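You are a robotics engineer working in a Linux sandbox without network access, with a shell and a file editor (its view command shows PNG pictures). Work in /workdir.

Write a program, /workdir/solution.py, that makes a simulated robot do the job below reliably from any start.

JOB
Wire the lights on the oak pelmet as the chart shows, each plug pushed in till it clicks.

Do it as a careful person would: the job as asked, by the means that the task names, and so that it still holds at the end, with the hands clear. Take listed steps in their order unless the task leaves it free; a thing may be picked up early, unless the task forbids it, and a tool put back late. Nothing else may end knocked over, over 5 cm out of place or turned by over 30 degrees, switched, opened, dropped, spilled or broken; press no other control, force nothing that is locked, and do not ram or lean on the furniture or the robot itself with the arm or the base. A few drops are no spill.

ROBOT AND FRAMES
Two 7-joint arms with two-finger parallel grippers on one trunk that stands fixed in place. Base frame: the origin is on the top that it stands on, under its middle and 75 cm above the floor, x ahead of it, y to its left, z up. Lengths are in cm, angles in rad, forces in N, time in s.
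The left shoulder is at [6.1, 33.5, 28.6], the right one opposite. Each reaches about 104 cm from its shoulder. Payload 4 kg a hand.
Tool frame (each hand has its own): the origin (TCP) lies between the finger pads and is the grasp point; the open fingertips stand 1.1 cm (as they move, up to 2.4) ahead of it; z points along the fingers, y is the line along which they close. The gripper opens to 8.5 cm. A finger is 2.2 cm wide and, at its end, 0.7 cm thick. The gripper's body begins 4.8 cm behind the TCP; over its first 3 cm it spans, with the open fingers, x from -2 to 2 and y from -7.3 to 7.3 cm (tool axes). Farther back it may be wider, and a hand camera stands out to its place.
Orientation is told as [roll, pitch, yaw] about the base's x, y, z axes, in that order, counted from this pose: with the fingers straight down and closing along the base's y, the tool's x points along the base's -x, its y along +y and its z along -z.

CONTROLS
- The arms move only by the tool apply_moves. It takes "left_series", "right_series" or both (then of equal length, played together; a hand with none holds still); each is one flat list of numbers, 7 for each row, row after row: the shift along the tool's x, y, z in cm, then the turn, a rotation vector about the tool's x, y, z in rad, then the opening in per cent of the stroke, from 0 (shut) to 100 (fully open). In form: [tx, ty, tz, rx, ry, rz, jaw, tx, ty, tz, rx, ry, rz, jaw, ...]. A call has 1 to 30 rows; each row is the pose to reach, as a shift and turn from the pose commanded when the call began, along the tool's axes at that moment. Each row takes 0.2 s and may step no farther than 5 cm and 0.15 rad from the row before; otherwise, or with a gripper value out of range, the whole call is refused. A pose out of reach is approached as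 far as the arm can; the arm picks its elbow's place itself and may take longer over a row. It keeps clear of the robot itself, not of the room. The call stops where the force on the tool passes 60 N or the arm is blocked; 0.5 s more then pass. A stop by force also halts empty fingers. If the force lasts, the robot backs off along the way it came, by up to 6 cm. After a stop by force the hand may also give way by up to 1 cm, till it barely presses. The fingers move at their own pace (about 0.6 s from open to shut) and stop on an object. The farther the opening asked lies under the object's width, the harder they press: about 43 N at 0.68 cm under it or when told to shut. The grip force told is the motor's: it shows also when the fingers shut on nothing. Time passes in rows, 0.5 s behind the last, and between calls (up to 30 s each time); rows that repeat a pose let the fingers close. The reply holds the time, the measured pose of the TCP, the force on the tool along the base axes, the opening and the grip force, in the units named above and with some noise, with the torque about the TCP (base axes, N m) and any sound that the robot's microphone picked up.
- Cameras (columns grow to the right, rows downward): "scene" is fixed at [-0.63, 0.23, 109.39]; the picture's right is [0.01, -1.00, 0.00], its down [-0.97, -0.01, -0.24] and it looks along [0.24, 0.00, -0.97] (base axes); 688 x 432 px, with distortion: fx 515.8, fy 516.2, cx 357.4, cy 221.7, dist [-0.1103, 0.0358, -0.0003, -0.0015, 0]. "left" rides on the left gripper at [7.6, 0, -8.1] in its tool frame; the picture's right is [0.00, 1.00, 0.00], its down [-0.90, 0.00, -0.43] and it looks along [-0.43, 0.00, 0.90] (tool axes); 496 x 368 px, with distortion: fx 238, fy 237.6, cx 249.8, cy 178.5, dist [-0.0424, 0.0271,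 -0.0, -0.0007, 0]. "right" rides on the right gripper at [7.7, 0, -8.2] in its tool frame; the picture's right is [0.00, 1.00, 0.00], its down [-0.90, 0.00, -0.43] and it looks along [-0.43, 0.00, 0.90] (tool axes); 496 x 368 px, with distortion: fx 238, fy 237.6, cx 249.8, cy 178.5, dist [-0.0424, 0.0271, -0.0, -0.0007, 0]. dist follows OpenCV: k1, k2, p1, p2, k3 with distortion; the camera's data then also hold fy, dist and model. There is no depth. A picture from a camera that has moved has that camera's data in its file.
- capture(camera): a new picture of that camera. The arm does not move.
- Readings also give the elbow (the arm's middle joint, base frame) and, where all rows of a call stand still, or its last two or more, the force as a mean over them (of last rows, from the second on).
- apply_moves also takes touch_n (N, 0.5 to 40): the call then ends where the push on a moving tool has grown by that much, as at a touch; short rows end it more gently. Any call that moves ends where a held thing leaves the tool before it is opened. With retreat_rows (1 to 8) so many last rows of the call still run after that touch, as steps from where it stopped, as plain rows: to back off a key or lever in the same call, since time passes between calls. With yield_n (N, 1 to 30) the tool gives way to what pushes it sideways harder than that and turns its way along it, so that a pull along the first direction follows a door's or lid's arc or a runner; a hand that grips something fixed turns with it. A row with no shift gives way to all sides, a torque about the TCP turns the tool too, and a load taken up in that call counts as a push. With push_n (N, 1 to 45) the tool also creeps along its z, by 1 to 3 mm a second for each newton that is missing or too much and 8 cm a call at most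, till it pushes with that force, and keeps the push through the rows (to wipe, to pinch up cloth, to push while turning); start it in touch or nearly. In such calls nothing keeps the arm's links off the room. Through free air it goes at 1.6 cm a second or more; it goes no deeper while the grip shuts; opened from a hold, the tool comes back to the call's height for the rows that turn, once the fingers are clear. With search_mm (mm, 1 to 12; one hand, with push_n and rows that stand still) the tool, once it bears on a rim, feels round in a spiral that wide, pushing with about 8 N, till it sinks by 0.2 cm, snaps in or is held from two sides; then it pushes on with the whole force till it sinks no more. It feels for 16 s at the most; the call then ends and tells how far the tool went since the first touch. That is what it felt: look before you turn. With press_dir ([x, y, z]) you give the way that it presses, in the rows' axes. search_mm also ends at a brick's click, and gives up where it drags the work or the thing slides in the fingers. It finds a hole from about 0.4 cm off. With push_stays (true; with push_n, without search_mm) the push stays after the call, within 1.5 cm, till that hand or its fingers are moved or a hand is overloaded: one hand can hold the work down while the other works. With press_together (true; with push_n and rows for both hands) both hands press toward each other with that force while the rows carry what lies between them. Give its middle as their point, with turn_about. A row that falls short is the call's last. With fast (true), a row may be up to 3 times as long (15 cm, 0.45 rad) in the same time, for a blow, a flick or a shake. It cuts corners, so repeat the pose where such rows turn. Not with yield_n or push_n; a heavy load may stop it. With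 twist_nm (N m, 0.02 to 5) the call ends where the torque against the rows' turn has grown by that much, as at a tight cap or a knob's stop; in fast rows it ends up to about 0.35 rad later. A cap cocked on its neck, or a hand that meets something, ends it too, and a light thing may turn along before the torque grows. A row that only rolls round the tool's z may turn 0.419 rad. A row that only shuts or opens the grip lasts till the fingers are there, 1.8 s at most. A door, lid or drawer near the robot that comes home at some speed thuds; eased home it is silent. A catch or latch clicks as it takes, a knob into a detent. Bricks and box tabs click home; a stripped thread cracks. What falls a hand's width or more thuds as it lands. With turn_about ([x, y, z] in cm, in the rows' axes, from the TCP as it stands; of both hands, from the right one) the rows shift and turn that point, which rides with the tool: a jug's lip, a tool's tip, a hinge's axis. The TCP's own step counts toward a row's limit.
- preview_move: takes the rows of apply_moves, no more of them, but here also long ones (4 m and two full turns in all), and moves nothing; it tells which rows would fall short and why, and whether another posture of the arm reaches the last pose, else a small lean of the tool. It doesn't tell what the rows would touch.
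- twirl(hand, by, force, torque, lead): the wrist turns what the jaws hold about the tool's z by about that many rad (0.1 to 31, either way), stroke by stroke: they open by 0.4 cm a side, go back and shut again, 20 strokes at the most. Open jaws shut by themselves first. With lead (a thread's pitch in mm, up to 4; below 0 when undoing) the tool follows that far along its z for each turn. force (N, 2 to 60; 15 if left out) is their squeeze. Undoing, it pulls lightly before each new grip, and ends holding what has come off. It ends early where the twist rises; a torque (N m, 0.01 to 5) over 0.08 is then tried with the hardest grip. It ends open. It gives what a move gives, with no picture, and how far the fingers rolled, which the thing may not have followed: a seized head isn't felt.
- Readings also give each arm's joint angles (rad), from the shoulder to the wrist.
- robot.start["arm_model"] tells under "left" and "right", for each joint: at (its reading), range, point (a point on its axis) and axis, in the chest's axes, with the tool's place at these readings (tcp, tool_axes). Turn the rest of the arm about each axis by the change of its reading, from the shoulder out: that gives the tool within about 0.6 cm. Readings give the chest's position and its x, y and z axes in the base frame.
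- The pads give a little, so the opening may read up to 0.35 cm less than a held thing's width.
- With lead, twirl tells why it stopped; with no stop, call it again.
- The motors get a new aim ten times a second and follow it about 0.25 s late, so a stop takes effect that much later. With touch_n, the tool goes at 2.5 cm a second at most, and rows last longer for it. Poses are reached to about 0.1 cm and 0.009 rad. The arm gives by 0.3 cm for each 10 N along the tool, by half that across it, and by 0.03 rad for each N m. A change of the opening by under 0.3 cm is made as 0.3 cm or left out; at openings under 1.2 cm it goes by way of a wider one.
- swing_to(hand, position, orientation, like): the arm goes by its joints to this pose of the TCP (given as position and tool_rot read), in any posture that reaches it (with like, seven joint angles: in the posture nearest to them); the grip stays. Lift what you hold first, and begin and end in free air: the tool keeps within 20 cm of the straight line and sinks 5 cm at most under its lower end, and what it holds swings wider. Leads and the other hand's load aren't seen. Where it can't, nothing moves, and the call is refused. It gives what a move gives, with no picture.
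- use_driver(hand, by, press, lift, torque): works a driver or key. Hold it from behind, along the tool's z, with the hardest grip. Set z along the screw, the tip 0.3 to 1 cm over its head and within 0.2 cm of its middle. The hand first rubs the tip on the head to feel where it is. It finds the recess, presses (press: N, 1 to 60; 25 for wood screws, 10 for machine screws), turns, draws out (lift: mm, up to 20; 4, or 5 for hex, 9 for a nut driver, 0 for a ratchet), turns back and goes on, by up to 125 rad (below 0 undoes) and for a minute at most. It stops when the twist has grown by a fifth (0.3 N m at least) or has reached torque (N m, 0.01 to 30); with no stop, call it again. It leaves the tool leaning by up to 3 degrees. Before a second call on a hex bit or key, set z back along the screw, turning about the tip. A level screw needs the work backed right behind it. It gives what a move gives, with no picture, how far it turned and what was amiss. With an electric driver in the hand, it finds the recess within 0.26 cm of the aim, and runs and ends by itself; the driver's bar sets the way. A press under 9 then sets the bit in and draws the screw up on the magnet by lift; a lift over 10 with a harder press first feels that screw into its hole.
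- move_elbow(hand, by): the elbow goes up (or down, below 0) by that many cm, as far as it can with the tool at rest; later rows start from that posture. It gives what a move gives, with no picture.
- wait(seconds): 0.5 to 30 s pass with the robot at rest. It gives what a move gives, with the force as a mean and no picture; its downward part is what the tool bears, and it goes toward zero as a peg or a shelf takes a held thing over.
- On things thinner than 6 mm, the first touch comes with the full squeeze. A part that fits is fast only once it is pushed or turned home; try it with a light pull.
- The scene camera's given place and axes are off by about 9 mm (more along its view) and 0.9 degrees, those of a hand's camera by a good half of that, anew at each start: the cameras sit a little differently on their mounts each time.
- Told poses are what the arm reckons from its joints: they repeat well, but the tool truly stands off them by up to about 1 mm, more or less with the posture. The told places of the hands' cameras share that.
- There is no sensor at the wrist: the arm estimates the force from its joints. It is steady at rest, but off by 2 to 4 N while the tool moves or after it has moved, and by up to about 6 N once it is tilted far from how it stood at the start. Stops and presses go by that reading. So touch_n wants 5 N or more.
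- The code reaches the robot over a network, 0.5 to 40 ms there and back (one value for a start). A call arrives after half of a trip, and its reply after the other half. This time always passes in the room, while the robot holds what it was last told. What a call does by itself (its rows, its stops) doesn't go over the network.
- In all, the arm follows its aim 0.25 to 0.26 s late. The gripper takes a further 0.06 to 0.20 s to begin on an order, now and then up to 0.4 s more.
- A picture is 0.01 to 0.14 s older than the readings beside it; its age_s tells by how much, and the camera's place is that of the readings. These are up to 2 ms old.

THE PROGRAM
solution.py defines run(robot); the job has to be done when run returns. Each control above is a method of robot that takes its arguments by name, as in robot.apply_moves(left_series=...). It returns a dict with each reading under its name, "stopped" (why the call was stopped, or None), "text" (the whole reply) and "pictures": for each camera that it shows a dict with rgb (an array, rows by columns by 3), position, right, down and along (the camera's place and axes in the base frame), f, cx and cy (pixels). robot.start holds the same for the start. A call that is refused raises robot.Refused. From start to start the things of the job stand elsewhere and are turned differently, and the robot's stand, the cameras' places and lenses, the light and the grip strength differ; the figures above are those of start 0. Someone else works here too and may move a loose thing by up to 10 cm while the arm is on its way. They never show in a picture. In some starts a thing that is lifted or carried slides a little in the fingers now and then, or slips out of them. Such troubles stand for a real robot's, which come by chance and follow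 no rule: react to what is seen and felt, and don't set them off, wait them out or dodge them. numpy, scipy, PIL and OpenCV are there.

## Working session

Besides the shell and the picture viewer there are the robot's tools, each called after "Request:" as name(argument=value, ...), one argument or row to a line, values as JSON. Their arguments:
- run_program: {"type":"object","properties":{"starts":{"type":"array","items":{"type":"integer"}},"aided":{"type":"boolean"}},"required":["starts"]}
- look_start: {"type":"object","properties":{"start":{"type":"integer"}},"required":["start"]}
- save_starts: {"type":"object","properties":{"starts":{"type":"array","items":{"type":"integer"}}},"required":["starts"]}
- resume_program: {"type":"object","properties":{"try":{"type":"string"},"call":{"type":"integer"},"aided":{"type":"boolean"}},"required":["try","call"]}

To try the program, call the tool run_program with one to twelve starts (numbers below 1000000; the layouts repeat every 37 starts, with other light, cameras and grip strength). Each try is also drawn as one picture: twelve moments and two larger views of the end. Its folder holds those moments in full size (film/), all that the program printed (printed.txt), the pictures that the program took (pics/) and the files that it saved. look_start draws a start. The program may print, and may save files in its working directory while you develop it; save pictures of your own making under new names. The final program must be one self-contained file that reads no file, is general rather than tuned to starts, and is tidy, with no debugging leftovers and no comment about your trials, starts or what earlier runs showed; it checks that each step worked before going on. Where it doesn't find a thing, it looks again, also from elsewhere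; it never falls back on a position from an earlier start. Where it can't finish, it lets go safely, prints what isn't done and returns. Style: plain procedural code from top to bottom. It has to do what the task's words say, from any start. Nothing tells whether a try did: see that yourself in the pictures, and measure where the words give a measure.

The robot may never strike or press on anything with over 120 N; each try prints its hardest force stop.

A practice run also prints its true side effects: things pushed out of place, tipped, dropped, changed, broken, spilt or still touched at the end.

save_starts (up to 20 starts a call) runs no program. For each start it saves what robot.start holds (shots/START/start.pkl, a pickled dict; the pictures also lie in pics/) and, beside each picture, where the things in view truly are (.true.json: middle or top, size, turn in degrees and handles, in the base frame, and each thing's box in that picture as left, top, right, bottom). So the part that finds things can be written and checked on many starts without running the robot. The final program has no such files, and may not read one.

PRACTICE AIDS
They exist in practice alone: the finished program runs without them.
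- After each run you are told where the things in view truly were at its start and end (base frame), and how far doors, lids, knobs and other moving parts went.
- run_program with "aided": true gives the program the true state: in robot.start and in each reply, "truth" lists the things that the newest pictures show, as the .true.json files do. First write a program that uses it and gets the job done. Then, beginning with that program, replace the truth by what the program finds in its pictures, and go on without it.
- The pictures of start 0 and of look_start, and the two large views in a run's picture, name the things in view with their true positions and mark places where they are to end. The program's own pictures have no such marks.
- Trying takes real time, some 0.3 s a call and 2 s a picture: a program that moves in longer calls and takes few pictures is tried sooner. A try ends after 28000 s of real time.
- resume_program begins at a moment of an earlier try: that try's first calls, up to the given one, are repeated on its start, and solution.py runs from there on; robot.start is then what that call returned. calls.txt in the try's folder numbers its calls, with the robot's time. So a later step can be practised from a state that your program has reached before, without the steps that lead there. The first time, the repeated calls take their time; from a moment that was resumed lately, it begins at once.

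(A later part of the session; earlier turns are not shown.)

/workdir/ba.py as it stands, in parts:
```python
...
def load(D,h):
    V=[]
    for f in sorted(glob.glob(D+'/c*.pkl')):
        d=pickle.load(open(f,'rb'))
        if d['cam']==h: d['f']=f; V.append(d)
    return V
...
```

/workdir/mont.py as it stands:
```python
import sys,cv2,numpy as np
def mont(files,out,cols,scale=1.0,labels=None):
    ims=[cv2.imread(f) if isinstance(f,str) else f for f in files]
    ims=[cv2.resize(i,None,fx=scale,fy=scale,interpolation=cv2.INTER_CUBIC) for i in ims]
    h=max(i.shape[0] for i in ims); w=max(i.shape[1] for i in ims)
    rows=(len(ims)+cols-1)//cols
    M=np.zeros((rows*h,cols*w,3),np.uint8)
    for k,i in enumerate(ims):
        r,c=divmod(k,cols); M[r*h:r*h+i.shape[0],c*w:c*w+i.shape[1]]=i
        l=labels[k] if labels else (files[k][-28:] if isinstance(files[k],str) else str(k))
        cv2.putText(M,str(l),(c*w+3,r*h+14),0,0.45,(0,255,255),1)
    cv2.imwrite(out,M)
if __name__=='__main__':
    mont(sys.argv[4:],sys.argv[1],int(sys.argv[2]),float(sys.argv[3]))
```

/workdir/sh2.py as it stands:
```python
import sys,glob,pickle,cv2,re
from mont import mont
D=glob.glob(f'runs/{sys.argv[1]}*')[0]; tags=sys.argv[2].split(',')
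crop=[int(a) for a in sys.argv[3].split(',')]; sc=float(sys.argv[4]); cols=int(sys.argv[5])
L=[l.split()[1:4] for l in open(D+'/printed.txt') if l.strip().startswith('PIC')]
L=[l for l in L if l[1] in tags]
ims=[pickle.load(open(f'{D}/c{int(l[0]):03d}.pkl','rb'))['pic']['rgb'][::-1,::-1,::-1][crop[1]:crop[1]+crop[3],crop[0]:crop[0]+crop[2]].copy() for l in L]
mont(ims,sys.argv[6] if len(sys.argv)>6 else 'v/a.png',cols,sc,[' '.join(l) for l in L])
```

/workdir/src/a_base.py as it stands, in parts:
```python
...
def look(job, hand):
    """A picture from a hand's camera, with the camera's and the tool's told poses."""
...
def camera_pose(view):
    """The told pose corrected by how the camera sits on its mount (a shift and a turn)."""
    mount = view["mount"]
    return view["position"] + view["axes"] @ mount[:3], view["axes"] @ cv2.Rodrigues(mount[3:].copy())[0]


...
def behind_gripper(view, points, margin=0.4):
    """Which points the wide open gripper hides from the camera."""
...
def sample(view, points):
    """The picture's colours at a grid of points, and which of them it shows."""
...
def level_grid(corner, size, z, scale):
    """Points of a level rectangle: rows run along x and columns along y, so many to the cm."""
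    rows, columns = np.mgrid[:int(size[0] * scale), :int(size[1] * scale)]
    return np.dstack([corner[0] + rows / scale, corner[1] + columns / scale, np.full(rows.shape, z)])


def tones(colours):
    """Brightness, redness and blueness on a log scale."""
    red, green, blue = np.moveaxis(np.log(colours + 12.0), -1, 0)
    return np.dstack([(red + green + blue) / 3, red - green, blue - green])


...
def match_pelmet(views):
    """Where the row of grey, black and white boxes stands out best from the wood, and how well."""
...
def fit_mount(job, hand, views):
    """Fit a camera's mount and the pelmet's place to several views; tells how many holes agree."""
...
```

Request:
run_program(
  starts=[3,6,9,10,11,12],
  aided=true,
)

```text
start 3: the program ran to its end; ended at 75 s after 69 calls; force stops 0; side effects: none; picture: runs/008_start3/film.png
truly, at the start (base frame, cm): black lead middle [30.0, 29.8, 0.7]; black plug middle [34.9, 24.6, 0.7], turned -96.0 degrees; red lead middle [24.1, 8.6, 0.3]; red plug middle [32.3, 11.6, 0.7], turned -97.0 degrees; red plug middle [31.3, 3.6, 0.7], turned -97.0 degrees; white lead middle [15.0, -5.3, 0.3]; white plug middle [18.4, 5.8, 0.7], turned -57.0 degrees; white plug middle [26.5, -6.8, 0.7], turned -57.0 degrees; blue lead middle [25.7, -20.3, 0.3]; blue plug middle [35.1, -11.9, 0.7], turned -90.0 degrees; blue plug middle [35.0, -28.9, 0.7], turned -90.0 degrees; yellow lead middle [26.3, -38.6, 0.3]; yellow plug middle [32.8, -32.8, 0.7], turned -76.0 degrees; yellow plug middle [34.8, -40.5, 0.7], turned -76.0 degrees; wiring chart middle [63.1, 24.6, 12.1], turned -92.0 degrees; note clip middle [42.6, -45.0, 3.4], turned -90.0 degrees
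truly, at the end (base frame, cm): black lead middle [30.0, 29.8, 0.7]; black plug middle [34.9, 24.6, 0.7], turned -96.0 degrees; red lead middle [24.1, 8.6, 0.3]; red plug middle [32.3, 11.6, 0.7], turned -97.0 degrees; red plug middle [31.3, 3.6, 0.7], turned -97.0 degrees; white lead middle [15.0, -5.3, 0.3]; white plug middle [18.4, 5.8, 0.7], turned -57.0 degrees; white plug middle [26.5, -6.8, 0.7], turned -57.0 degrees; blue lead middle [25.7, -20.3, 0.3]; blue plug middle [35.1, -11.9, 0.7], turned -90.0 degrees; blue plug middle [35.0, -28.9, 0.7], turned -90.0 degrees; yellow lead middle [26.3, -38.6, 0.3]; yellow plug middle [32.8, -32.8, 0.7], turned -76.0 degrees; yellow plug middle [34.8, -40.5, 0.7], turned -76.0 degrees; coin cup middle [23.5, -53.7, 2.7], turned -87.0 degrees; coin cup middle [32.1, -53.7, 2.7], turned -92.0 degrees
True [39.5 -4. ]
True [39.44 -4.18] [-0.255  0.033  0.461 -0.003 -0.006  0.006]
True [39.47 -4.09] [-0.101 -0.177  0.415 -0.004  0.007  0.005]

start 6: the program ran to its end; ended at 73 s after 65 calls; force stops 0; side effects: none; picture: runs/008_start6/film.png
truly, at the start (base frame, cm): black lead middle [28.9, 45.6, 0.7]; black plug middle [31.9, 40.3, 0.7], turned -93.0 degrees; red lead middle [18.7, 33.4, 0.3]; red plug middle [27.4, 33.4, 0.7], turned -117.0 degrees; red plug middle [23.8, 26.3, 0.7], turned -117.0 degrees; white lead middle [15.3, 7.3, 0.3]; white plug middle [22.3, 16.5, 0.7], turned -77.0 degrees; white plug middle [25.6, 1.9, 0.7], turned -77.0 degrees; blue lead middle [17.6, -13.0, 0.3]; blue plug middle [27.7, -5.5, 0.7], turned -96.0 degrees; blue plug middle [26.0, -22.4, 0.7], turned -96.0 degrees; yellow lead middle [26.6, -20.5, 0.3]; yellow plug middle [34.7,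 -15.6, 0.7], turned -97.0 degrees; yellow plug middle [33.6, -23.5, 0.7], turned -98.0 degrees; wiring chart middle [63.1, 39.3, 12.1], turned -92.0 degrees; note clip middle [42.6, -30.0, 3.4], turned -90.0 degrees
truly, at the end (base frame, cm): black lead middle [28.9, 45.6, 0.7]; black plug middle [31.9, 40.3, 0.7], turned -93.0 degrees; red lead middle [18.7, 33.4, 0.3]; red plug middle [27.4, 33.4, 0.7], turned -117.0 degrees; red plug middle [23.8, 26.3, 0.7], turned -117.0 degrees; white lead middle [15.3, 7.3, 0.3]; white plug middle [22.3, 16.5, 0.7], turned -77.0 degrees; white plug middle [25.6, 1.9, 0.7], turned -77.0 degrees; blue lead middle [17.6, -13.0, 0.3]; blue plug middle [27.7, -5.5, 0.7], turned -96.0 degrees; blue plug middle [26.0, -22.4, 0.7], turned -96.0 degrees; yellow lead middle [26.6, -20.5, 0.3]; yellow plug middle [34.7, -15.6, 0.7], turned -97.0 degrees; yellow plug middle [33.6, -23.5, 0.7], turned -98.0 degrees; coin cup middle [23.5, -45.9, 2.7], turned -90.0 degrees; coin cup middle [32.1, -45.9, 2.7], turned -89.0 degrees
True [39.25 10.5 ]
True [39.5  10.99] [ 1.200e-01 -2.810e-01 -1.261e+00 -1.000e-03  2.000e-03 -5.000e-03]
True [39.58 10.96] [ 0.144  0.745 -0.12   0.002  0.003  0.008]

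start 9: the program ran to its end; ended at 74 s after 65 calls; force stops 0; side effects: none; picture: runs/008_start9/film.png
truly, at the start (base frame, cm): black lead middle [29.5, 43.9, 0.7]; black plug middle [33.4, 37.7, 0.7], turned -91.0 degrees; red lead middle [17.4, 36.8, 0.3]; red plug middle [26.2, 36.2, 0.7], turned -121.0 degrees; red plug middle [22.0, 29.3, 0.7], turned -121.0 degrees; white lead middle [21.8, 1.7, 0.3]; white plug middle [27.6, 11.8, 0.7], turned -70.0 degrees; white plug middle [32.7, -2.4, 0.7], turned -70.0 degrees; blue lead middle [21.5, -3.3, 0.4]; blue plug middle [32.4, 3.2, 0.7], turned -102.0 degrees; blue plug middle [29.0, -13.5, 0.7], turned -102.0 degrees; yellow lead middle [20.6, -20.8, 0.3]; yellow plug middle [28.5, -17.0, 0.7], turned -92.0 degrees; yellow plug middle [28.2, -25.0, 0.7], turned -92.0 degrees; wiring chart middle [63.4, 40.1, 12.1], turned -91.0 degrees; note clip middle [42.6, -30.0, 3.4], turned -90.0 degrees
truly, at the end (base frame, cm): black lead middle [29.5, 43.9, 0.7]; black plug middle [33.4, 37.7, 0.7], turned -91.0 degrees; red lead middle [17.4, 36.8, 0.3]; red plug middle [26.2, 36.2, 0.7], turned -121.0 degrees; red plug middle [22.0, 29.3, 0.7], turned -121.0 degrees; white lead middle [21.8, 1.7, 0.3]; white plug middle [27.6, 11.8, 0.7], turned -70.0 degrees; white plug middle [32.7, -2.4, 0.7], turned -70.0 degrees; blue lead middle [21.5, -3.3, 0.4]; blue plug middle [32.4, 3.2, 0.7], turned -102.0 degrees; blue plug middle [29.0, -13.5, 0.7], turned -102.0 degrees; yellow lead middle [20.6, -20.8, 0.3]; yellow plug middle [28.5, -17.0, 0.7], turned -92.0 degrees; yellow plug middle [28.2, -25.0, 0.7], turned -92.0 degrees; coin cup middle [23.5, -45.9, 2.7], turned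 -90.0 degrees; coin cup middle [32.1, -45.9, 2.7], turned -89.0 degrees
True [39.75 11.5 ]
True [39.61 10.97] [-0.562  0.47   0.383  0.012  0.003 -0.008]
True [39.53 10.92] [-0.442 -0.438 -0.424  0.013 -0.006 -0.008]

start 10: the program ran to its end; ended at 76 s after 65 calls; force stops 0; side effects: none; picture: runs/008_start10/film.png
truly, at the start (base frame, cm): black lead middle [28.6, 26.6, 0.7]; black plug middle [30.7, 21.5, 0.7], turned -93.0 degrees; red lead middle [24.1, 10.1, 0.3]; red plug middle [31.7, 14.5, 0.7], turned -87.0 degrees; red plug middle [32.1, 6.5, 0.7], turned -87.0 degrees; white lead middle [10.9, -7.9, 0.3]; white plug middle [19.2, 0.3, 0.7], turned -86.0 degrees; white plug middle [20.3, -14.7, 0.7], turned -86.0 degrees; blue lead middle [23.7, -31.7, 0.3]; blue plug middle [33.8, -24.1, 0.7], turned -95.0 degrees; blue plug middle [32.2, -41.1, 0.7], turned -95.0 degrees; yellow lead middle [25.0, -34.6, 0.3]; yellow plug middle [31.1, -28.3, 0.7], turned -72.0 degrees; yellow plug middle [33.6, -35.9, 0.7], turned -72.0 degrees; note clip middle [42.6, -50.0, 3.4], turned -90.0 degrees; note clip middle [42.6, -55.0, 3.4], turned -90.0 degrees
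truly, at the end (base frame, cm): black lead middle [28.6, 26.6, 0.7]; black plug middle [30.7, 21.5, 0.7], turned -93.0 degrees; red lead middle [24.1, 10.1, 0.3]; red plug middle [31.7, 14.5, 0.7], turned -87.0 degrees; red plug middle [32.1, 6.5, 0.7], turned -87.0 degrees; white lead middle [10.9, -7.9, 0.3]; white plug middle [19.2, 0.3, 0.7], turned -86.0 degrees; white plug middle [20.3, -14.7, 0.7], turned -86.0 degrees; blue lead middle [23.7, -31.7, 0.3]; blue plug middle [33.8, -24.1, 0.7], turned -95.0 degrees; blue plug middle [32.2, -41.1, 0.7], turned -95.0 degrees; yellow lead middle [25.0, -34.6, 0.3]; yellow plug middle [31.1, -28.3, 0.7], turned -72.0 degrees; yellow plug middle [33.6, -35.9, 0.7], turned -72.0 degrees; coin cup middle [32.1, -58.7, 2.7], turned -92.0 degrees; coin cup middle [23.5, -58.7, 2.7], turned -87.0 degrees
True [39.25 -8.75]
True [39.41 -9.05] [-0.049 -0.046 -0.232 -0.003 -0.007  0.006]
True [39.41 -8.98] [ 0.388  0.075 -0.465 -0.001 -0.005  0.005]

start 11: the program ran to its end; ended at 74 s after 65 calls; force stops 0; side effects: none; picture: runs/008_start11/film.png
truly, at the start (base frame, cm): black lead middle [23.5, 35.6, 0.7]; black plug middle [25.4, 29.7, 0.7], turned -94.0 degrees; red lead middle [12.5, 12.2, 0.3]; red plug middle [20.1, 7.9, 0.7], turned -92.0 degrees; white lead middle [15.6, 6.9, 0.3]; white plug middle [27.1, 11.5, 0.7], turned -123.0 degrees; white plug middle [19.0, -1.2, 0.7], turned -123.0 degrees; blue lead middle [17.2, -11.4, 0.3]; blue plug middle [29.8, -10.6, 0.7], turned -129.0 degrees; blue plug middle [19.2, -23.9, 0.7], turned -129.0 degrees; yellow lead middle [20.2, -24.8, 0.3]; yellow plug middle [27.7, -20.3, 0.7], turned -86.0 degrees; yellow plug middle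 [28.2, -28.3, 0.7], turned -86.0 degrees; wiring chart middle [56.6, 29.8, 12.1], turned -90.0 degrees; sealant gun middle [67.5, -9.0, 12.6], turned 180.0 degrees; note clip middle [37.6, -40.0, 3.4], turned -90.0 degrees
truly, at the end (base frame, cm): black lead middle [23.5, 35.6, 0.7]; black plug middle [25.4, 29.7, 0.7], turned -94.0 degrees; red lead middle [12.5, 12.2, 0.3]; red plug middle [20.4, 15.9, 0.7], turned -92.0 degrees; red plug middle [20.1, 7.9, 0.7], turned -92.0 degrees; white lead middle [15.6, 6.9, 0.3]; white plug middle [27.1, 11.5, 0.7], turned -123.0 degrees; white plug middle [19.0, -1.2, 0.7], turned -123.0 degrees; blue lead middle [17.2, -11.4, 0.3]; blue plug middle [29.8, -10.6, 0.7], turned -129.0 degrees; blue plug middle [19.2, -23.9, 0.7], turned -129.0 degrees; yellow lead middle [20.2, -24.8, 0.3]; yellow plug middle [27.7, -20.3, 0.7], turned -86.0 degrees; yellow plug middle [28.2, -28.3, 0.7], turned -86.0 degrees; coin cup middle [27.1, -55.9, 2.7], turned -89.0 degrees; brass edge pull middle [35.9, -55.7, 2.3], turned -90.0 degrees
True [34.5   1.25]
True [34.56  0.98] [-1.460e-01  2.100e-01  1.036e+00 -1.000e-03  5.000e-03  0.000e+00]
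True [34.5   1.09] [-0.174 -0.073 -0.594 -0.008 -0.014  0.004]

start 12: the program ran to its end; ended at 69 s after 65 calls; force stops 0; side effects: none; picture: runs/008_start12/film.png
truly, at the start (base frame, cm): black lead middle [28.2, 37.1, 0.7]; black plug middle [29.4, 32.1, 0.7], turned -94.0 degrees; red lead middle [18.5, 23.2, 0.3]; red plug middle [27.3, 22.8, 0.7], turned -120.0 degrees; red plug middle [23.3, 15.9, 0.7], turned -120.0 degrees; white lead middle [13.1, -11.4, 0.3]; white plug middle [17.3, 0.1, 0.7], turned -54.0 degrees; white plug middle [24.3, -14.2, 0.7], turned -64.0 degrees; blue lead middle [22.8, -8.3, 0.3]; blue plug middle [34.6, -3.7, 0.7], turned -111.0 degrees; blue plug middle [28.5, -19.6, 0.7], turned -111.0 degrees; yellow lead middle [24.5, -33.3, 0.3]; yellow plug middle [30.1, -26.6, 0.7], turned -67.0 degrees; yellow plug middle [33.2, -33.9, 0.7], turned -67.0 degrees; wiring chart middle [60.9, 29.3, 12.1], turned -88.0 degrees; note clip middle [42.6, -40.0, 3.4], turned -90.0 degrees
truly, at the end (base frame, cm): black lead middle [28.2, 37.1, 0.7]; black plug middle [29.4, 32.1, 0.7], turned -94.0 degrees; red lead middle [18.5, 23.2, 0.3]; red plug middle [27.3, 22.8, 0.7], turned -120.0 degrees; red plug middle [23.3, 15.9, 0.7], turned -120.0 degrees; white lead middle [13.1, -11.4, 0.3]; white plug middle [17.3, 0.1, 0.7], turned -54.0 degrees; white plug middle [24.3, -14.2, 0.7], turned -64.0 degrees; blue lead middle [22.8, -8.3, 0.3]; blue plug middle [34.6, -3.7, 0.7], turned -111.0 degrees; blue plug middle [28.5, -19.6, 0.7], turned -111.0 degrees; yellow lead middle [24.5, -33.3, 0.3]; yellow plug middle [30.1, -26.6, 0.7], turned -67.0 degrees; yellow plug middle [33.2, -33.9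, 0.7], turned -67.0 degrees; coin cup middle [23.5, -55.9, 2.7], turned -90.0 degrees; coin cup middle [32.1, -55.9, 2.7], turned -89.0 degrees
True [39.25  0.75]
True [39.39  0.93] [-0.099  0.071  0.19   0.001  0.009 -0.001]
True [39.45  1.03] [ 0.422 -0.336  0.149 -0.006 -0.001  0.012]
```

```bash
cd /workdir; cat > rp.py <<'E'
import pickle,glob,importlib.util,sys,numpy as np,cv2,os
def records(D):
    D=glob.glob(f'runs/{D}')[0]; R=[]
    with open(D+'/log.pkl','rb') as f:
        while True:
            try: R.append(pickle.load(f))
            except EOFError: break
    return R
def mod(*files):
    import types; m=types.ModuleType('m'); src='\n'.join(open(f).read() for f in files); open('/tmp/_m.py','w').write(src); exec(compile(src,'/tmp/_m.py','exec'),m.__dict__); return m
def things(r):
    T=r.get('truth') or []; return T['things'] if isinstance(T,dict) else T
def views(m,D):
    """all pictures of a run as views (mounts zero), with truth"""
    R=records(D); last=R[0][2]; V=[]; mounts={'left':np.zeros(6),'right':np.zeros(6)}
    for i,(n,kw,out) in enumerate(R[1:],1):
        if n=='capture':
            class Rb:
                def capture(s,camera): return out
            h=kw['camera']; job={'robot':Rb(),'reply':last,h:{'mount':mounts[h]}}
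            v=m.look(job,h); v['truth']=things(out); v['call']=i; v['gap']=last[h+'_finger_gap']; v['force']=last[h+'_finger_force']; V.append(v)
        elif 'left_position' in out: last=out
    return V,mounts
def calibrated(m,D):
    V,mounts=views(m,D); f=f'/tmp/cal_{D}.pkl'
    if os.path.exists(f):
        p,ms=pickle.load(open(f,'rb'))
        for h in ms: mounts[h][:]=ms[h]
        return V,p
    job={h:{'mount':mounts[h]} for h in mounts}; job['pelmet'],sc=m.match_pelmet(V[:2]); k=2
    for h in ('left','right'):
        vs=[]
        while V[k]['hand']==h and len(vs)<8: vs.append(V[k]); k+=1
        print(D,h,round(sc,2),len(vs),m.fit_mount(job,h,vs))
    pickle.dump((job['pelmet'],mounts),open(f,'wb')); return V,job['pelmet']
E
cat > t2.py <<'E'
from rp import *
from mont import mont
m=mod('src/a_base.py'); ims=[]
for s in (3,6,9,10,11,12):
    V,P=calibrated(m,f'008_start{s}')
    S=[v for v in V[2:] if v['tcp'][2]>18]
    g=m.level_grid(P+[-30,-47],(36,94),0.7,10); acc=np.zeros(g.shape,np.float32); best=np.full(g.shape[:2],1e9)
    for v in (S[0],S[-1],S[1],S[2]):
        c,seen=m.sample(v,g); seen&=~m.behind_gripper(v,g); d=np.linalg.norm(g-m.camera_pose(v)[0],axis=2); u=seen&(d<best); acc[u]=c[u]; best[u]=d[u]
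    im=acc.astype(np.uint8)[...,::-1].copy()
    for v in S:
        for t in v['truth']:
            if t['name'].endswith('plug'): q=(np.array(t['centre'][:2])-g[0,0,:2])*10; cv2.circle(im,(int(q[1]),int(q[0])),2,(0,255,0),-1)
    ims.append(im[::-1,::-1].copy())
mont(ims,'v/a.png',2)
E
time python3 t2.py
```

```text
008_start3 left 0.73 8 21
008_start3 right 0.73 8 22
008_start6 left 0.66 8 22
008_start6 right 0.66 8 24
008_start9 left 0.72 8 22
008_start9 right 0.72 8 29
008_start10 left 0.71 8 19
008_start10 right 0.71 8 27
008_start11 left 0.74 8 21
008_start11 right 0.74 8 28
008_start12 left 0.74 8 24
008_start12 right 0.74 8 29
real	0m24.227s
user	0m26.893s
sys	0m2.657s
```

View /workdir/v/a.png

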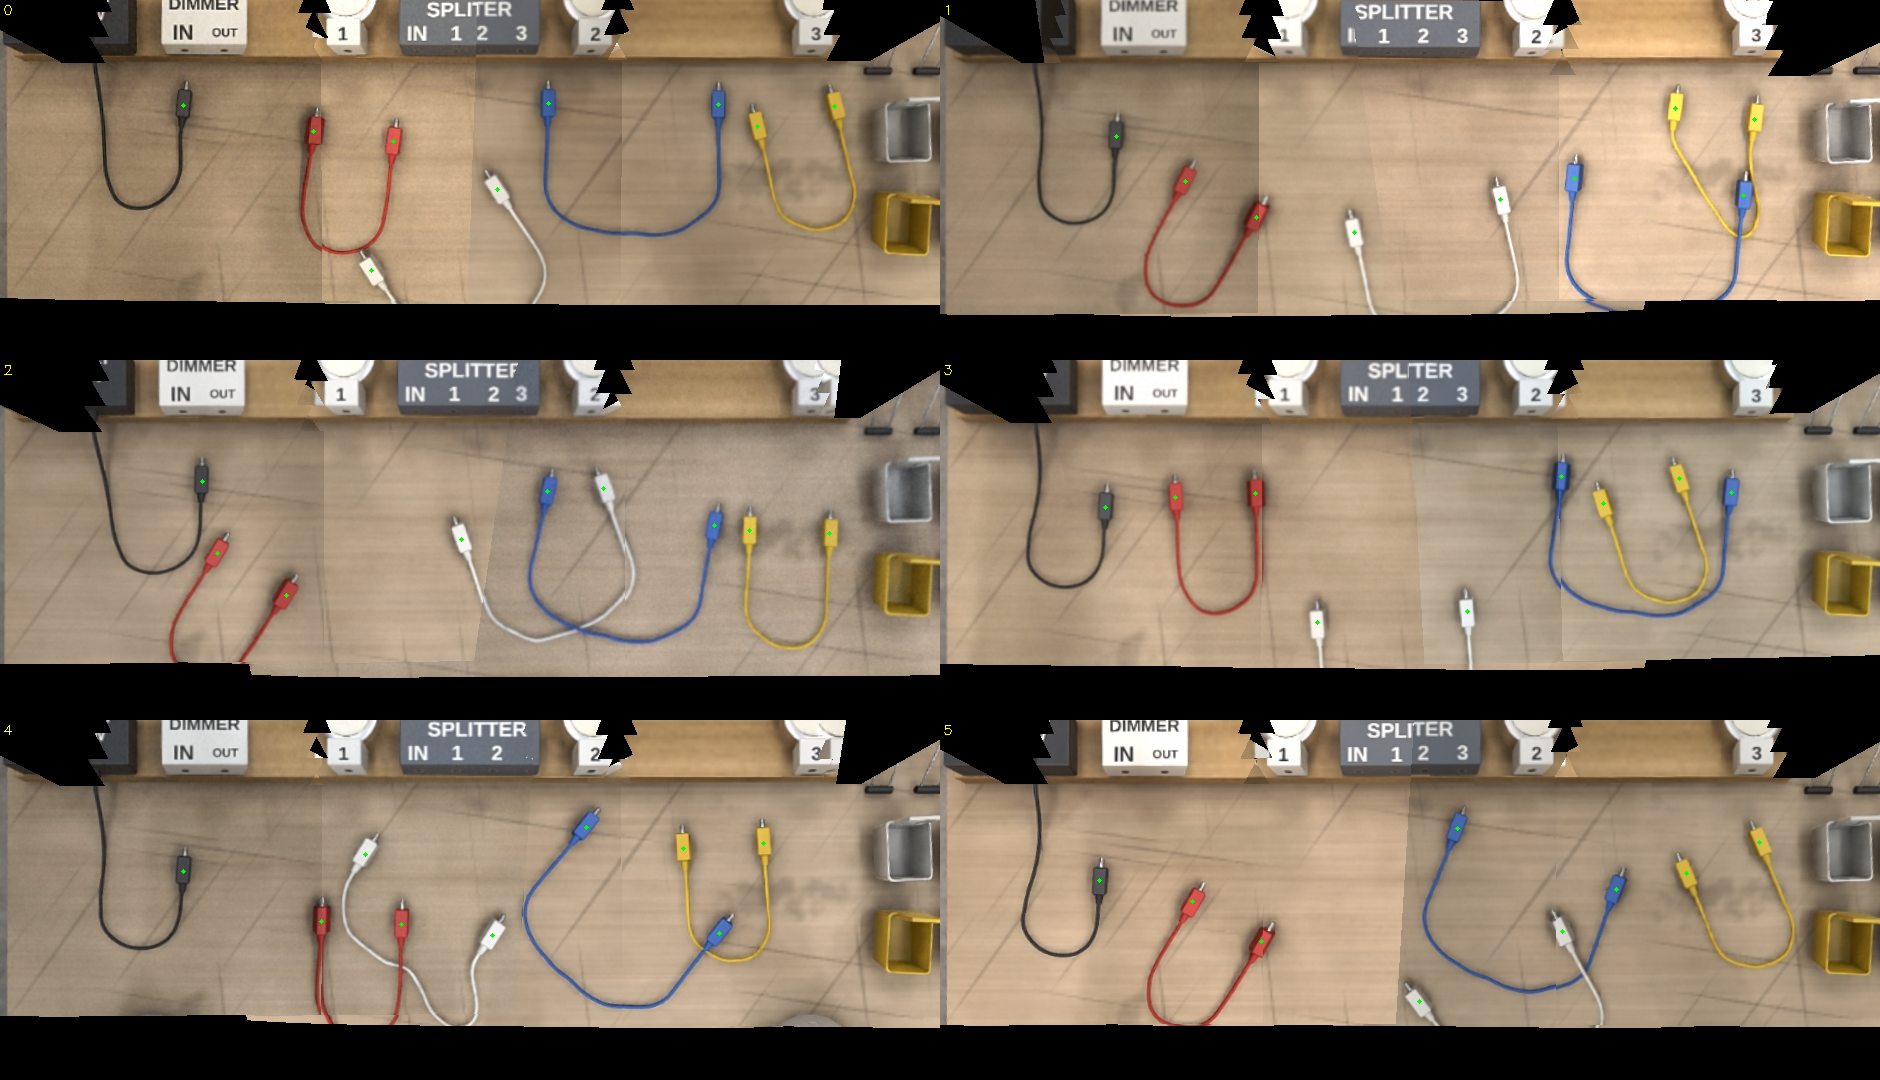

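```bash
cd /workdir; cat > t3.py <<'E'
from rp import *
from mont import mont
m=mod('src/a_base.py'); ims=[]; ST={}
for s in (3,6,9,10,11,12):
    V,P=calibrated(m,f'008_start{s}')
    for v in V[2:]:
        c,R=m.camera_pose(v)
        g=m.level_grid(P+[-28,-38],(26,80),0.0,2); col,seen=m.sample(v,g); seen&=~m.behind_gripper(v,g); wood=np.median(m.tones(col)[seen],0)
        for t in v['truth']:
            if not t['name'].endswith('plug'): continue
            p=np.array(t['centre']); a=np.radians(t['yaw']+90); d=p-c
            if m.behind_gripper(v,p,1.0): continue
            u=np.array([np.cos(a),np.sin(a),0]); w=np.array([-u[1],u[0],0])
            I,J=np.mgrid[-4:4:1/40,-2:2:1/40]; G=p+I[...,None]*u+J[...,None]*w+[0,0,0.3]
            col,seen=m.sample(v,G)
            if not seen.all(): continue
            T=m.tones(col)[140:180,68:92].reshape(-1,3); ST.setdefault(t['name'],[]).append(np.r_[np.median(T,0)-wood,np.median(T,0)[1:],wood])
            if np.linalg.norm(d[:2])<0.2*abs(d[2]) and abs(d[2])<21:
                im=col.astype(np.uint8)[::-1,::-1,::-1].copy()
                for k in range(-3,4): cv2.line(im,(0,160-40*k),(14,160-40*k),(0,255,0))
                for k in range(-1,2): cv2.line(im,(80+40*k,0),(80+40*k,14),(0,255,0))
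                ims.append(im)
mont(ims[:24],'v/a.png',12)
np.set_printoptions(precision=2,suppress=True,linewidth=150)
for k,v in ST.items(): print(k,len(v)); print(np.percentile(v,[0,5,50,95,100],axis=0))
E
time python3 t3.py
```

```text
black plug 35
[[-0.87 -0.13  0.19 -0.02 -0.03  4.9   0.1  -0.22]
 [-0.79 -0.13  0.19 -0.02 -0.02  4.94  0.11 -0.22]
 [-0.58 -0.12  0.19  0.    0.02  5.05  0.13 -0.18]
 [-0.48 -0.12  0.2   0.03  0.05  5.18  0.15 -0.15]
 [-0.47 -0.12  0.2   0.03  0.05  5.21  0.15 -0.14]]
red plug 91
[[-0.51  0.6   0.1   0.72 -0.11  4.93  0.09 -0.23]
 [-0.44  0.63  0.11  0.77 -0.1   4.97  0.09 -0.22]
 [-0.34  0.72  0.12  0.85 -0.06  5.09  0.13 -0.18]
 [-0.22  0.79  0.14  0.94 -0.02  5.21  0.15 -0.14]
 [-0.18  0.86  0.15  0.97 -0.    5.26  0.15 -0.12]]
blue plug 100
[[-0.41 -0.51  0.57 -0.41  0.37  4.96  0.09 -0.22]
 [-0.32 -0.49  0.58 -0.37  0.41  4.97  0.09 -0.2 ]
 [-0.24 -0.45  0.62 -0.32  0.45  5.08  0.12 -0.16]
 [-0.17 -0.4   0.65 -0.27  0.51  5.24  0.15 -0.12]
 [-0.15 -0.37  0.67 -0.25  0.55  5.32  0.15 -0.12]]
white plug 77
[[ 0.26 -0.15  0.13 -0.02 -0.07  4.9   0.09 -0.22]
 [ 0.35 -0.14  0.13 -0.01 -0.04  4.96  0.09 -0.19]
 [ 0.41 -0.11  0.14  0.   -0.01  5.08  0.12 -0.15]
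 [ 0.46 -0.11  0.17  0.02  0.01  5.23  0.15 -0.12]
 [ 0.53 -0.09  0.18  0.04  0.01  5.32  0.15 -0.12]]
yellow plug 47
[[-0.21 -0.12 -0.84  0.03 -1.04  4.97  0.09 -0.19]
 [-0.11 -0.07 -0.74  0.08 -0.92  4.98  0.09 -0.19]
 [-0.04  0.05 -0.68  0.16 -0.84  5.09  0.12 -0.15]
 [ 0.04  0.06 -0.57  0.19 -0.72  5.27  0.15 -0.12]
 [ 0.06  0.06 -0.56  0.19 -0.68  5.32  0.15 -0.12]]
real	0m6.270s
user	0m6.271s
sys	0m0.156s
```

View /workdir/v/a.png

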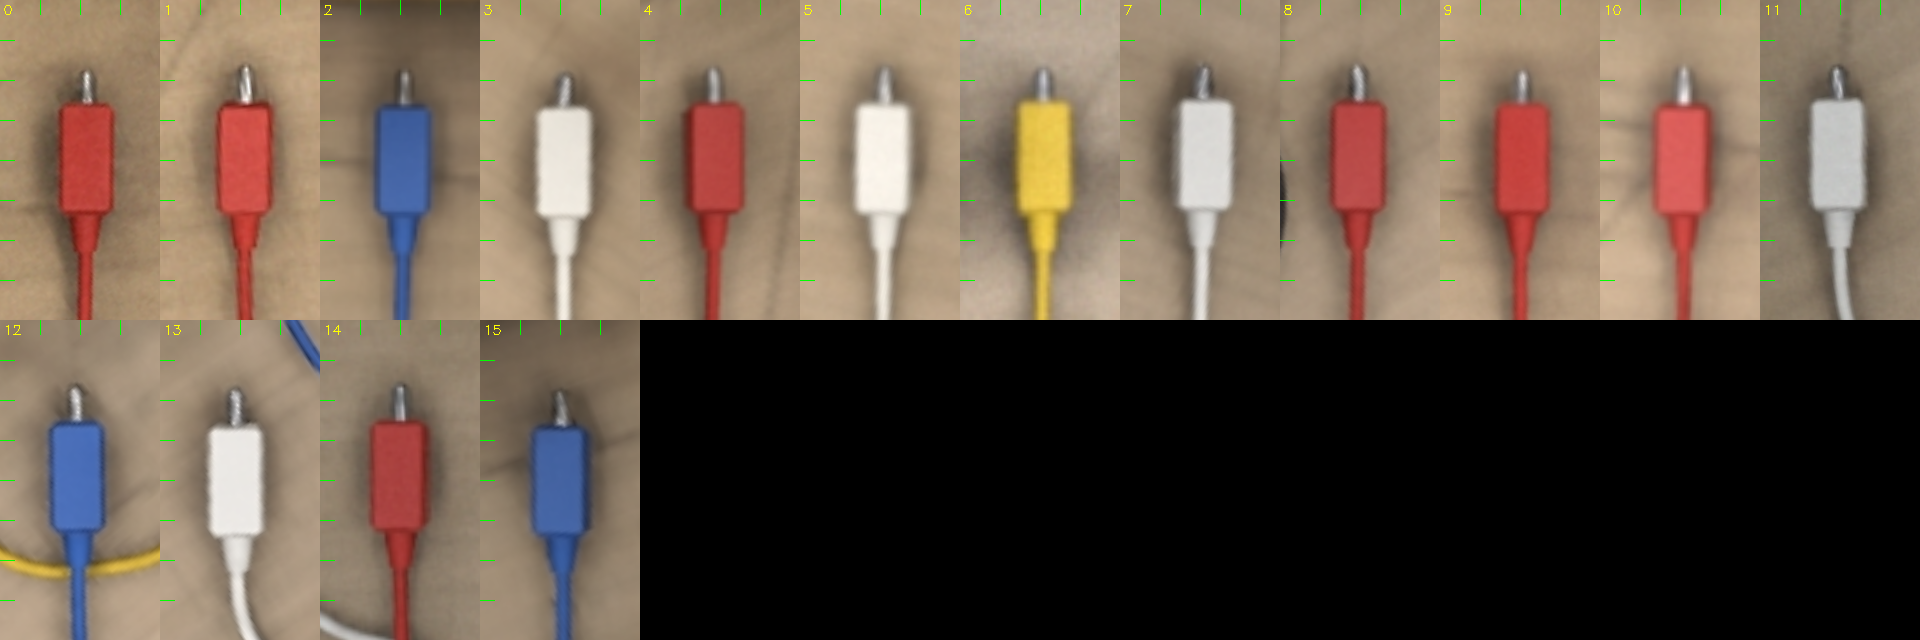

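```bash
cd /workdir; python3 sh2.py 007_start0 grip,pre,in 190,70,110,150 2.1 9 v/a.png; grep INHAND runs/007_start*/printed.txt | cut -d: -f2 | tr '\n' ';'
```

```text
INHAND [ 0.   0.  -0.1] -90.0 90;INHAND [0.1 0.  0. ] -90.0 90;INHAND [ 0.3  0.  -0.1] -91.0 91;INHAND [-0.1  0.1  0.1] -90.0 90;INHAND [-0.1  0.1  0.5] 18.0 93;INHAND [0.1 0.  0. ] -90.0 90;INHAND [ 0.2 -0.1 -0.2] -91.0 90;INHAND [-1.6 15.1 -2.4] -103.0 90;INHAND [0. 0. 0.] -90.0 90;INHAND [-0.1  0.   0. ] -90.0 90;INHAND [0.  0.  0.1] -90.0 90;INHAND [-1.   6.5  0.9] -88.0 87;INHAND [-0.1  0.1 -0.1] -90.0 90;INHAND [-0.2  0.  -0.1] -90.0 89;INHAND [ 0.3 -0.1 -0.2] -89.0 84;INHAND [0. 0. 0.] -90.0 90;INHAND [0.1 0.1 0. ] -90.0 90;INHAND [ 0.  -0.1  0. ] -90.0 90;INHAND [0. 0. 0.] -90.0 90;INHAND [0. 0. 0.] -90.0 90;INHAND [-0.1  0.   0. ] -89.0 90;INHAND [0.  0.  0.1] -90.0 90;INHAND [-0.1 -0.  -0.2] -90.0 90;INHAND [0. 0. 0.] -90.0 90;
```

View /workdir/v/a.png

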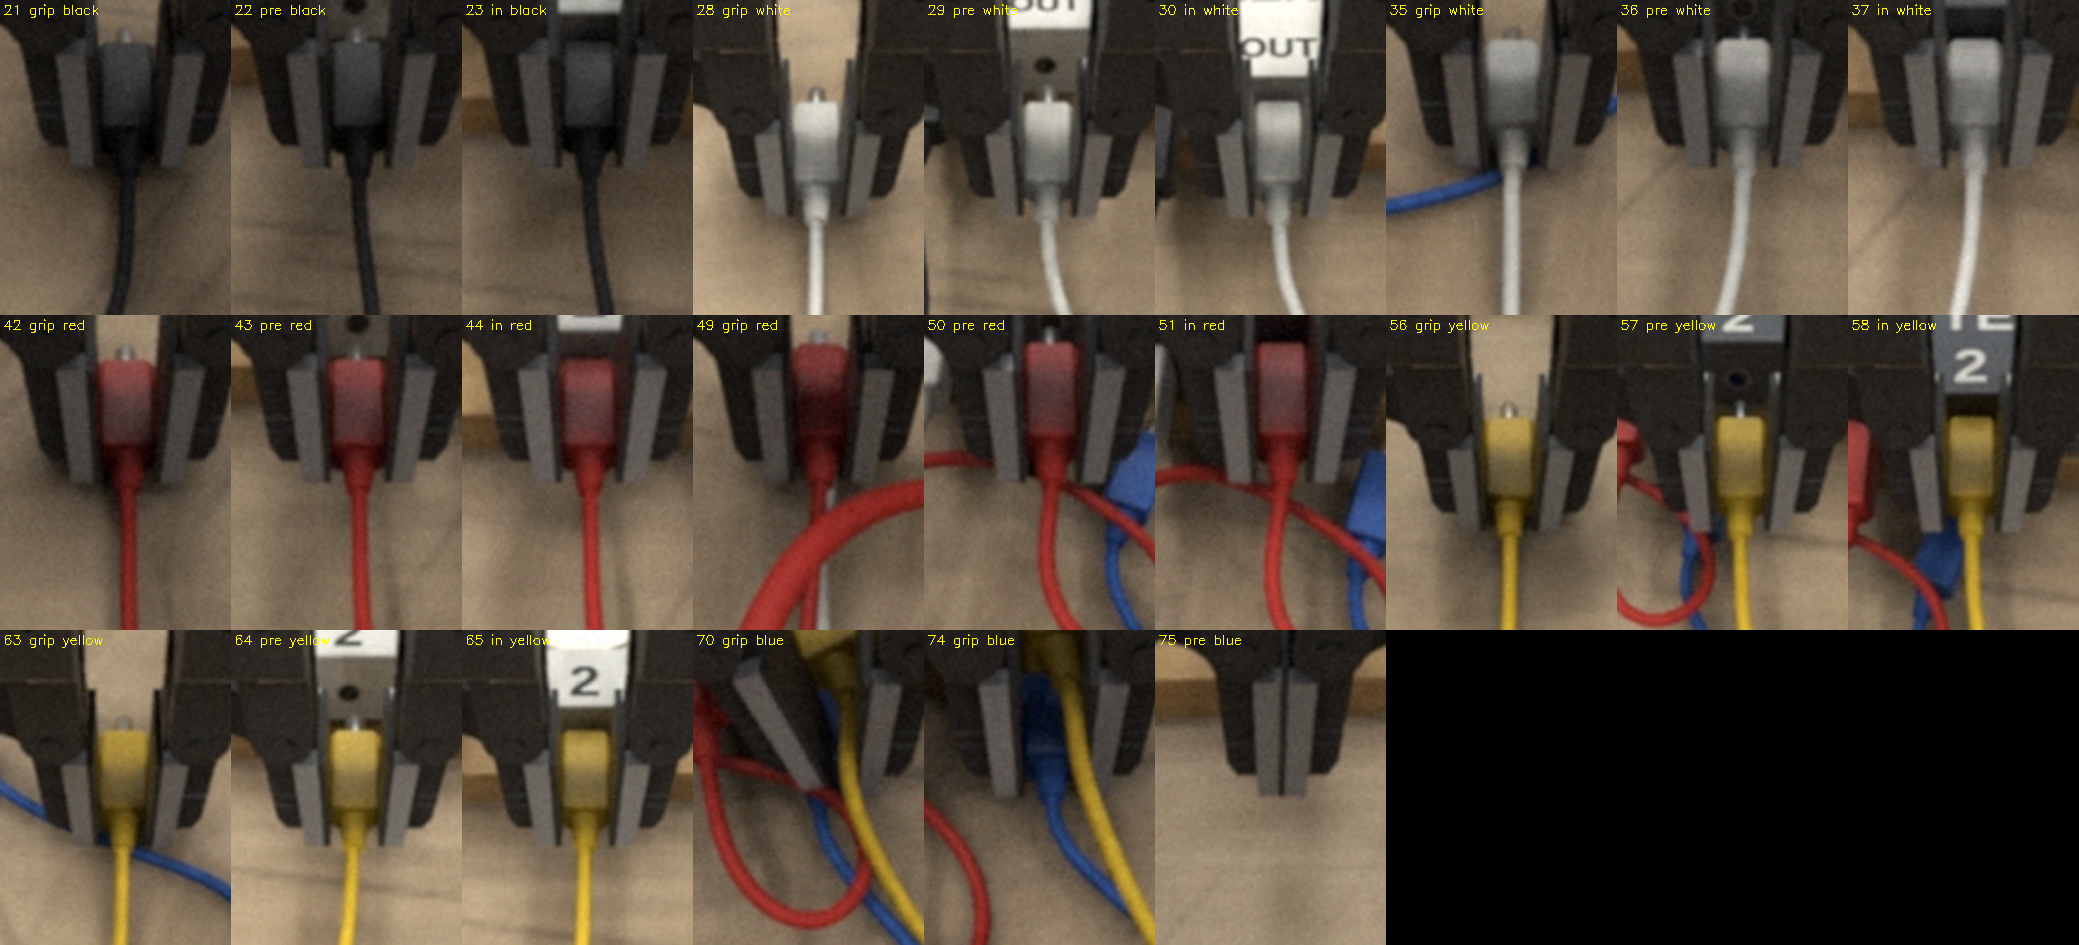

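```bash
cd /workdir; for s in 0 1 2; do python3 - $s <<'E'
import re,sys
L=open(f'runs/007_start{sys.argv[1]}/printed.txt').read().split('\n'); on=False; out=''
for l in L:
    if l.startswith('INHAND'): on=True; out=''
    elif l.startswith('RESULT'): on=False; print(l[7:],out)
    elif on and l.startswith('move'):
        m=re.match(r'move \[ *([-\d.]+).*-> \[([-\d.]+),.*F \[([-\d.]+),',l); out+=' %s/%s:%s'%m.groups()
    elif on and 'snap' in l: out+=' SNAP'
E
done; grep -m2 -A1 -B1 snap runs/007_start0/printed.txt | cut -c1-400; grep -h '##' runs/007*/printed.txt | cut -c1-260 | sed 's/[0-9.]\+/N/g' | sort | uniq -c | sort -rn | head -12
```

```text
black 0 True  31.7/31.43:-4.3 32.1/31.52:-7.8 32.5/31.68:-10.5 32.9/31.8:-15.1 33.3/32.23:-14.9 SNAP
white 0 True  31.7/31.43:-4.5 32.1/31.57:-9.6 32.5/31.71:-14.4 32.9/32.08:-14.3 SNAP
white 1 True  29.9/29.9:1.4 31.4/31.27:-1.9 31.8/31.42:-6.5 32.2/31.58:-10.7 32.6/31.91:-11.1 SNAP
red 0 True  31.7/31.45:-6.4 32.1/31.59:-9.0 32.5/31.71:-13.6 32.9/31.81:-18.0 33.3/31.9:-21.9 33.7/32.28:-20.8 SNAP
red 1 True  30.3/30.3:1.8 31.8/31.6:-4.7 32.2/31.75:-8.7 32.6/31.86:-13.0 33./32.2:-13.7 SNAP
yellow 0 True  31.7/31.45:-5.6 32.1/31.63:-9.6 32.5/31.72:-14.4 32.9/32.19:-13.0 SNAP
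yellow 1 True  30./30.08:0.4 31.5/31.27:-3.3 31.9/31.45:-6.5 32.3/31.52:-10.9 32.7/31.63:-15.1 33.1/32.01:-14.5 SNAP
black 0 True  31.7/31.45:-5.7 32.1/31.6:-7.9 32.5/31.71:-11.4 32.9/31.8:-15.0 33.3/31.88:-18.0 33.7/32.32:-17.9 SNAP
white 0 True  31.79/31.6:-4.3 32.19/31.76:-9.2 32.59/31.87:-14.1 32.99/32.17:-15.2 33.39/32.38:-18.7 SNAP
white 1 True  31.7/31.62:-6.7 32.1/31.77:-9.4 32.5/32.06:-11.0 32.9/32.31:-13.5 SNAP
yellow 0 True  31.7/31.54:-3.3 32.1/31.68:-7.0 32.5/31.84:-11.2 32.9/32.18:-11.7 SNAP
yellow 1 True  30.4/30.38:0.2 31.9/31.62:-4.7 32.3/31.72:-8.3 32.7/31.85:-11.9 33.1/31.94:-16.8 33.5/32.03:-20.9 33.9/32.43:-20.4 SNAP
blue 0 True  29.9/29.87:-2.1 31.4/31.16:-6.8 31.8/31.19:-12.2 32.2/31.21:-21.0 32.6/31.23:-27.2 33./31.25:-32.6 33.4/32.12:-25.3 SNAP
blue 1 True  31.79/31.7:-7.4 32.19/31.83:-10.3 32.59/32.22:-12.2 32.99/32.41:-14.7 SNAP
black 0 True  36.79/36.58:-3.1 37.19/36.81:-7.1 37.59/37.17:-8.1 SNAP
white 0 True  36.7/36.62:-2.0 37.1/36.82:-6.3 37.5/37.17:-7.3 SNAP
white 1 True  36.7/36.55:-6.6 37.1/36.7:-10.3 37.5/36.85:-12.1 37.9/37.2:-12.7 SNAP
red 0 True  36.7/36.54:-5.9 37.1/36.69:-9.7 37.5/36.8:-15.3 37.9/36.88:-20.5 38.3/37.28:-20.5 SNAP
red 1 True  36.7/36.58:-3.5 37.1/36.71:-8.5 37.5/36.84:-13.2 37.9/36.96:-18.1 38.3/37.39:-17.1 SNAP
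yellow 0 True  36.7/36.58:-3.9 37.1/36.76:-8.8 37.5/36.89:-11.1 37.9/37.34:-11.4 SNAP
blue 0 True  35.3/35.36:0.6 36.8/36.66:-2.9 37.2/36.82:-6.5 37.6/36.98:-13.0 38./37.31:-12.4 SNAP
blue 1 True  36.7/36.49:-6.6 37.1/36.65:-10.4 37.5/36.73:-16.5 37.9/36.89:-20.7 38.3/37.28:-21.3 SNAP
move [33.3 29.3  5. ]  right -> [32.23, 29.32, 5.01] [-0.005, 0.016, 0.005] F [-14.9, -5.5, 2.5] T [-0.08, -0.34, -0.12] gap 1.4 41.9 t 72.8 None
    ## ['heard: snap'] ['heard']
   PIC 23 in black [([33.1, 29.3, 3.1], -90.0, 89)]
--
move [32.9 25.7  5. ]  left -> [32.08, 25.78, 5.09] [0.003, 0.019, -0.003] F [-14.3, -0.2, 5.5] T [-0.41, 0.31, 0.0] gap 1.4 43.1 t 101.7 None
    ## ['heard: snap'] ['heard']
   PIC 30 in white [([33.0, 25.7, 3.1], -90.0, 89), ([22.9, -2.7, 0.7], -168.0, 89)]
     95     ## ['stops so far: N, the hardest at N N'] ['stops so far']
     18     ## ['heard: snap'] ['heard']
      7     ## ['stops so far: N'] ['stops so far']
      4     ## ['heard: snap', 'stops so far: N, the hardest at N N'] ['heard', 'stops so far']
      2     ## ['stops so far: N', 'stopped in row N (left hand): the arm was blocked; the commanded pose is now the measured one'] ['stops so far']
      2     ## ['right hand out of reach, approached as far as the arm can: row N (row N: the arm would meet the other arm; short by N cm and N rad)'] []
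      1     ## ['stops so far: N, the hardest at N N', 'stopped in row N (left hand): the force on the tool passed its limit at N N (the readings are from after the stop); the commanded pose is now the measured one'] ['stops so far']
      1     ## ['stopped in row N (right hand): the held thing left the tool; the commanded pose is now the measured one'] []
      1     ## ['heard: pop'] ['heard']
```

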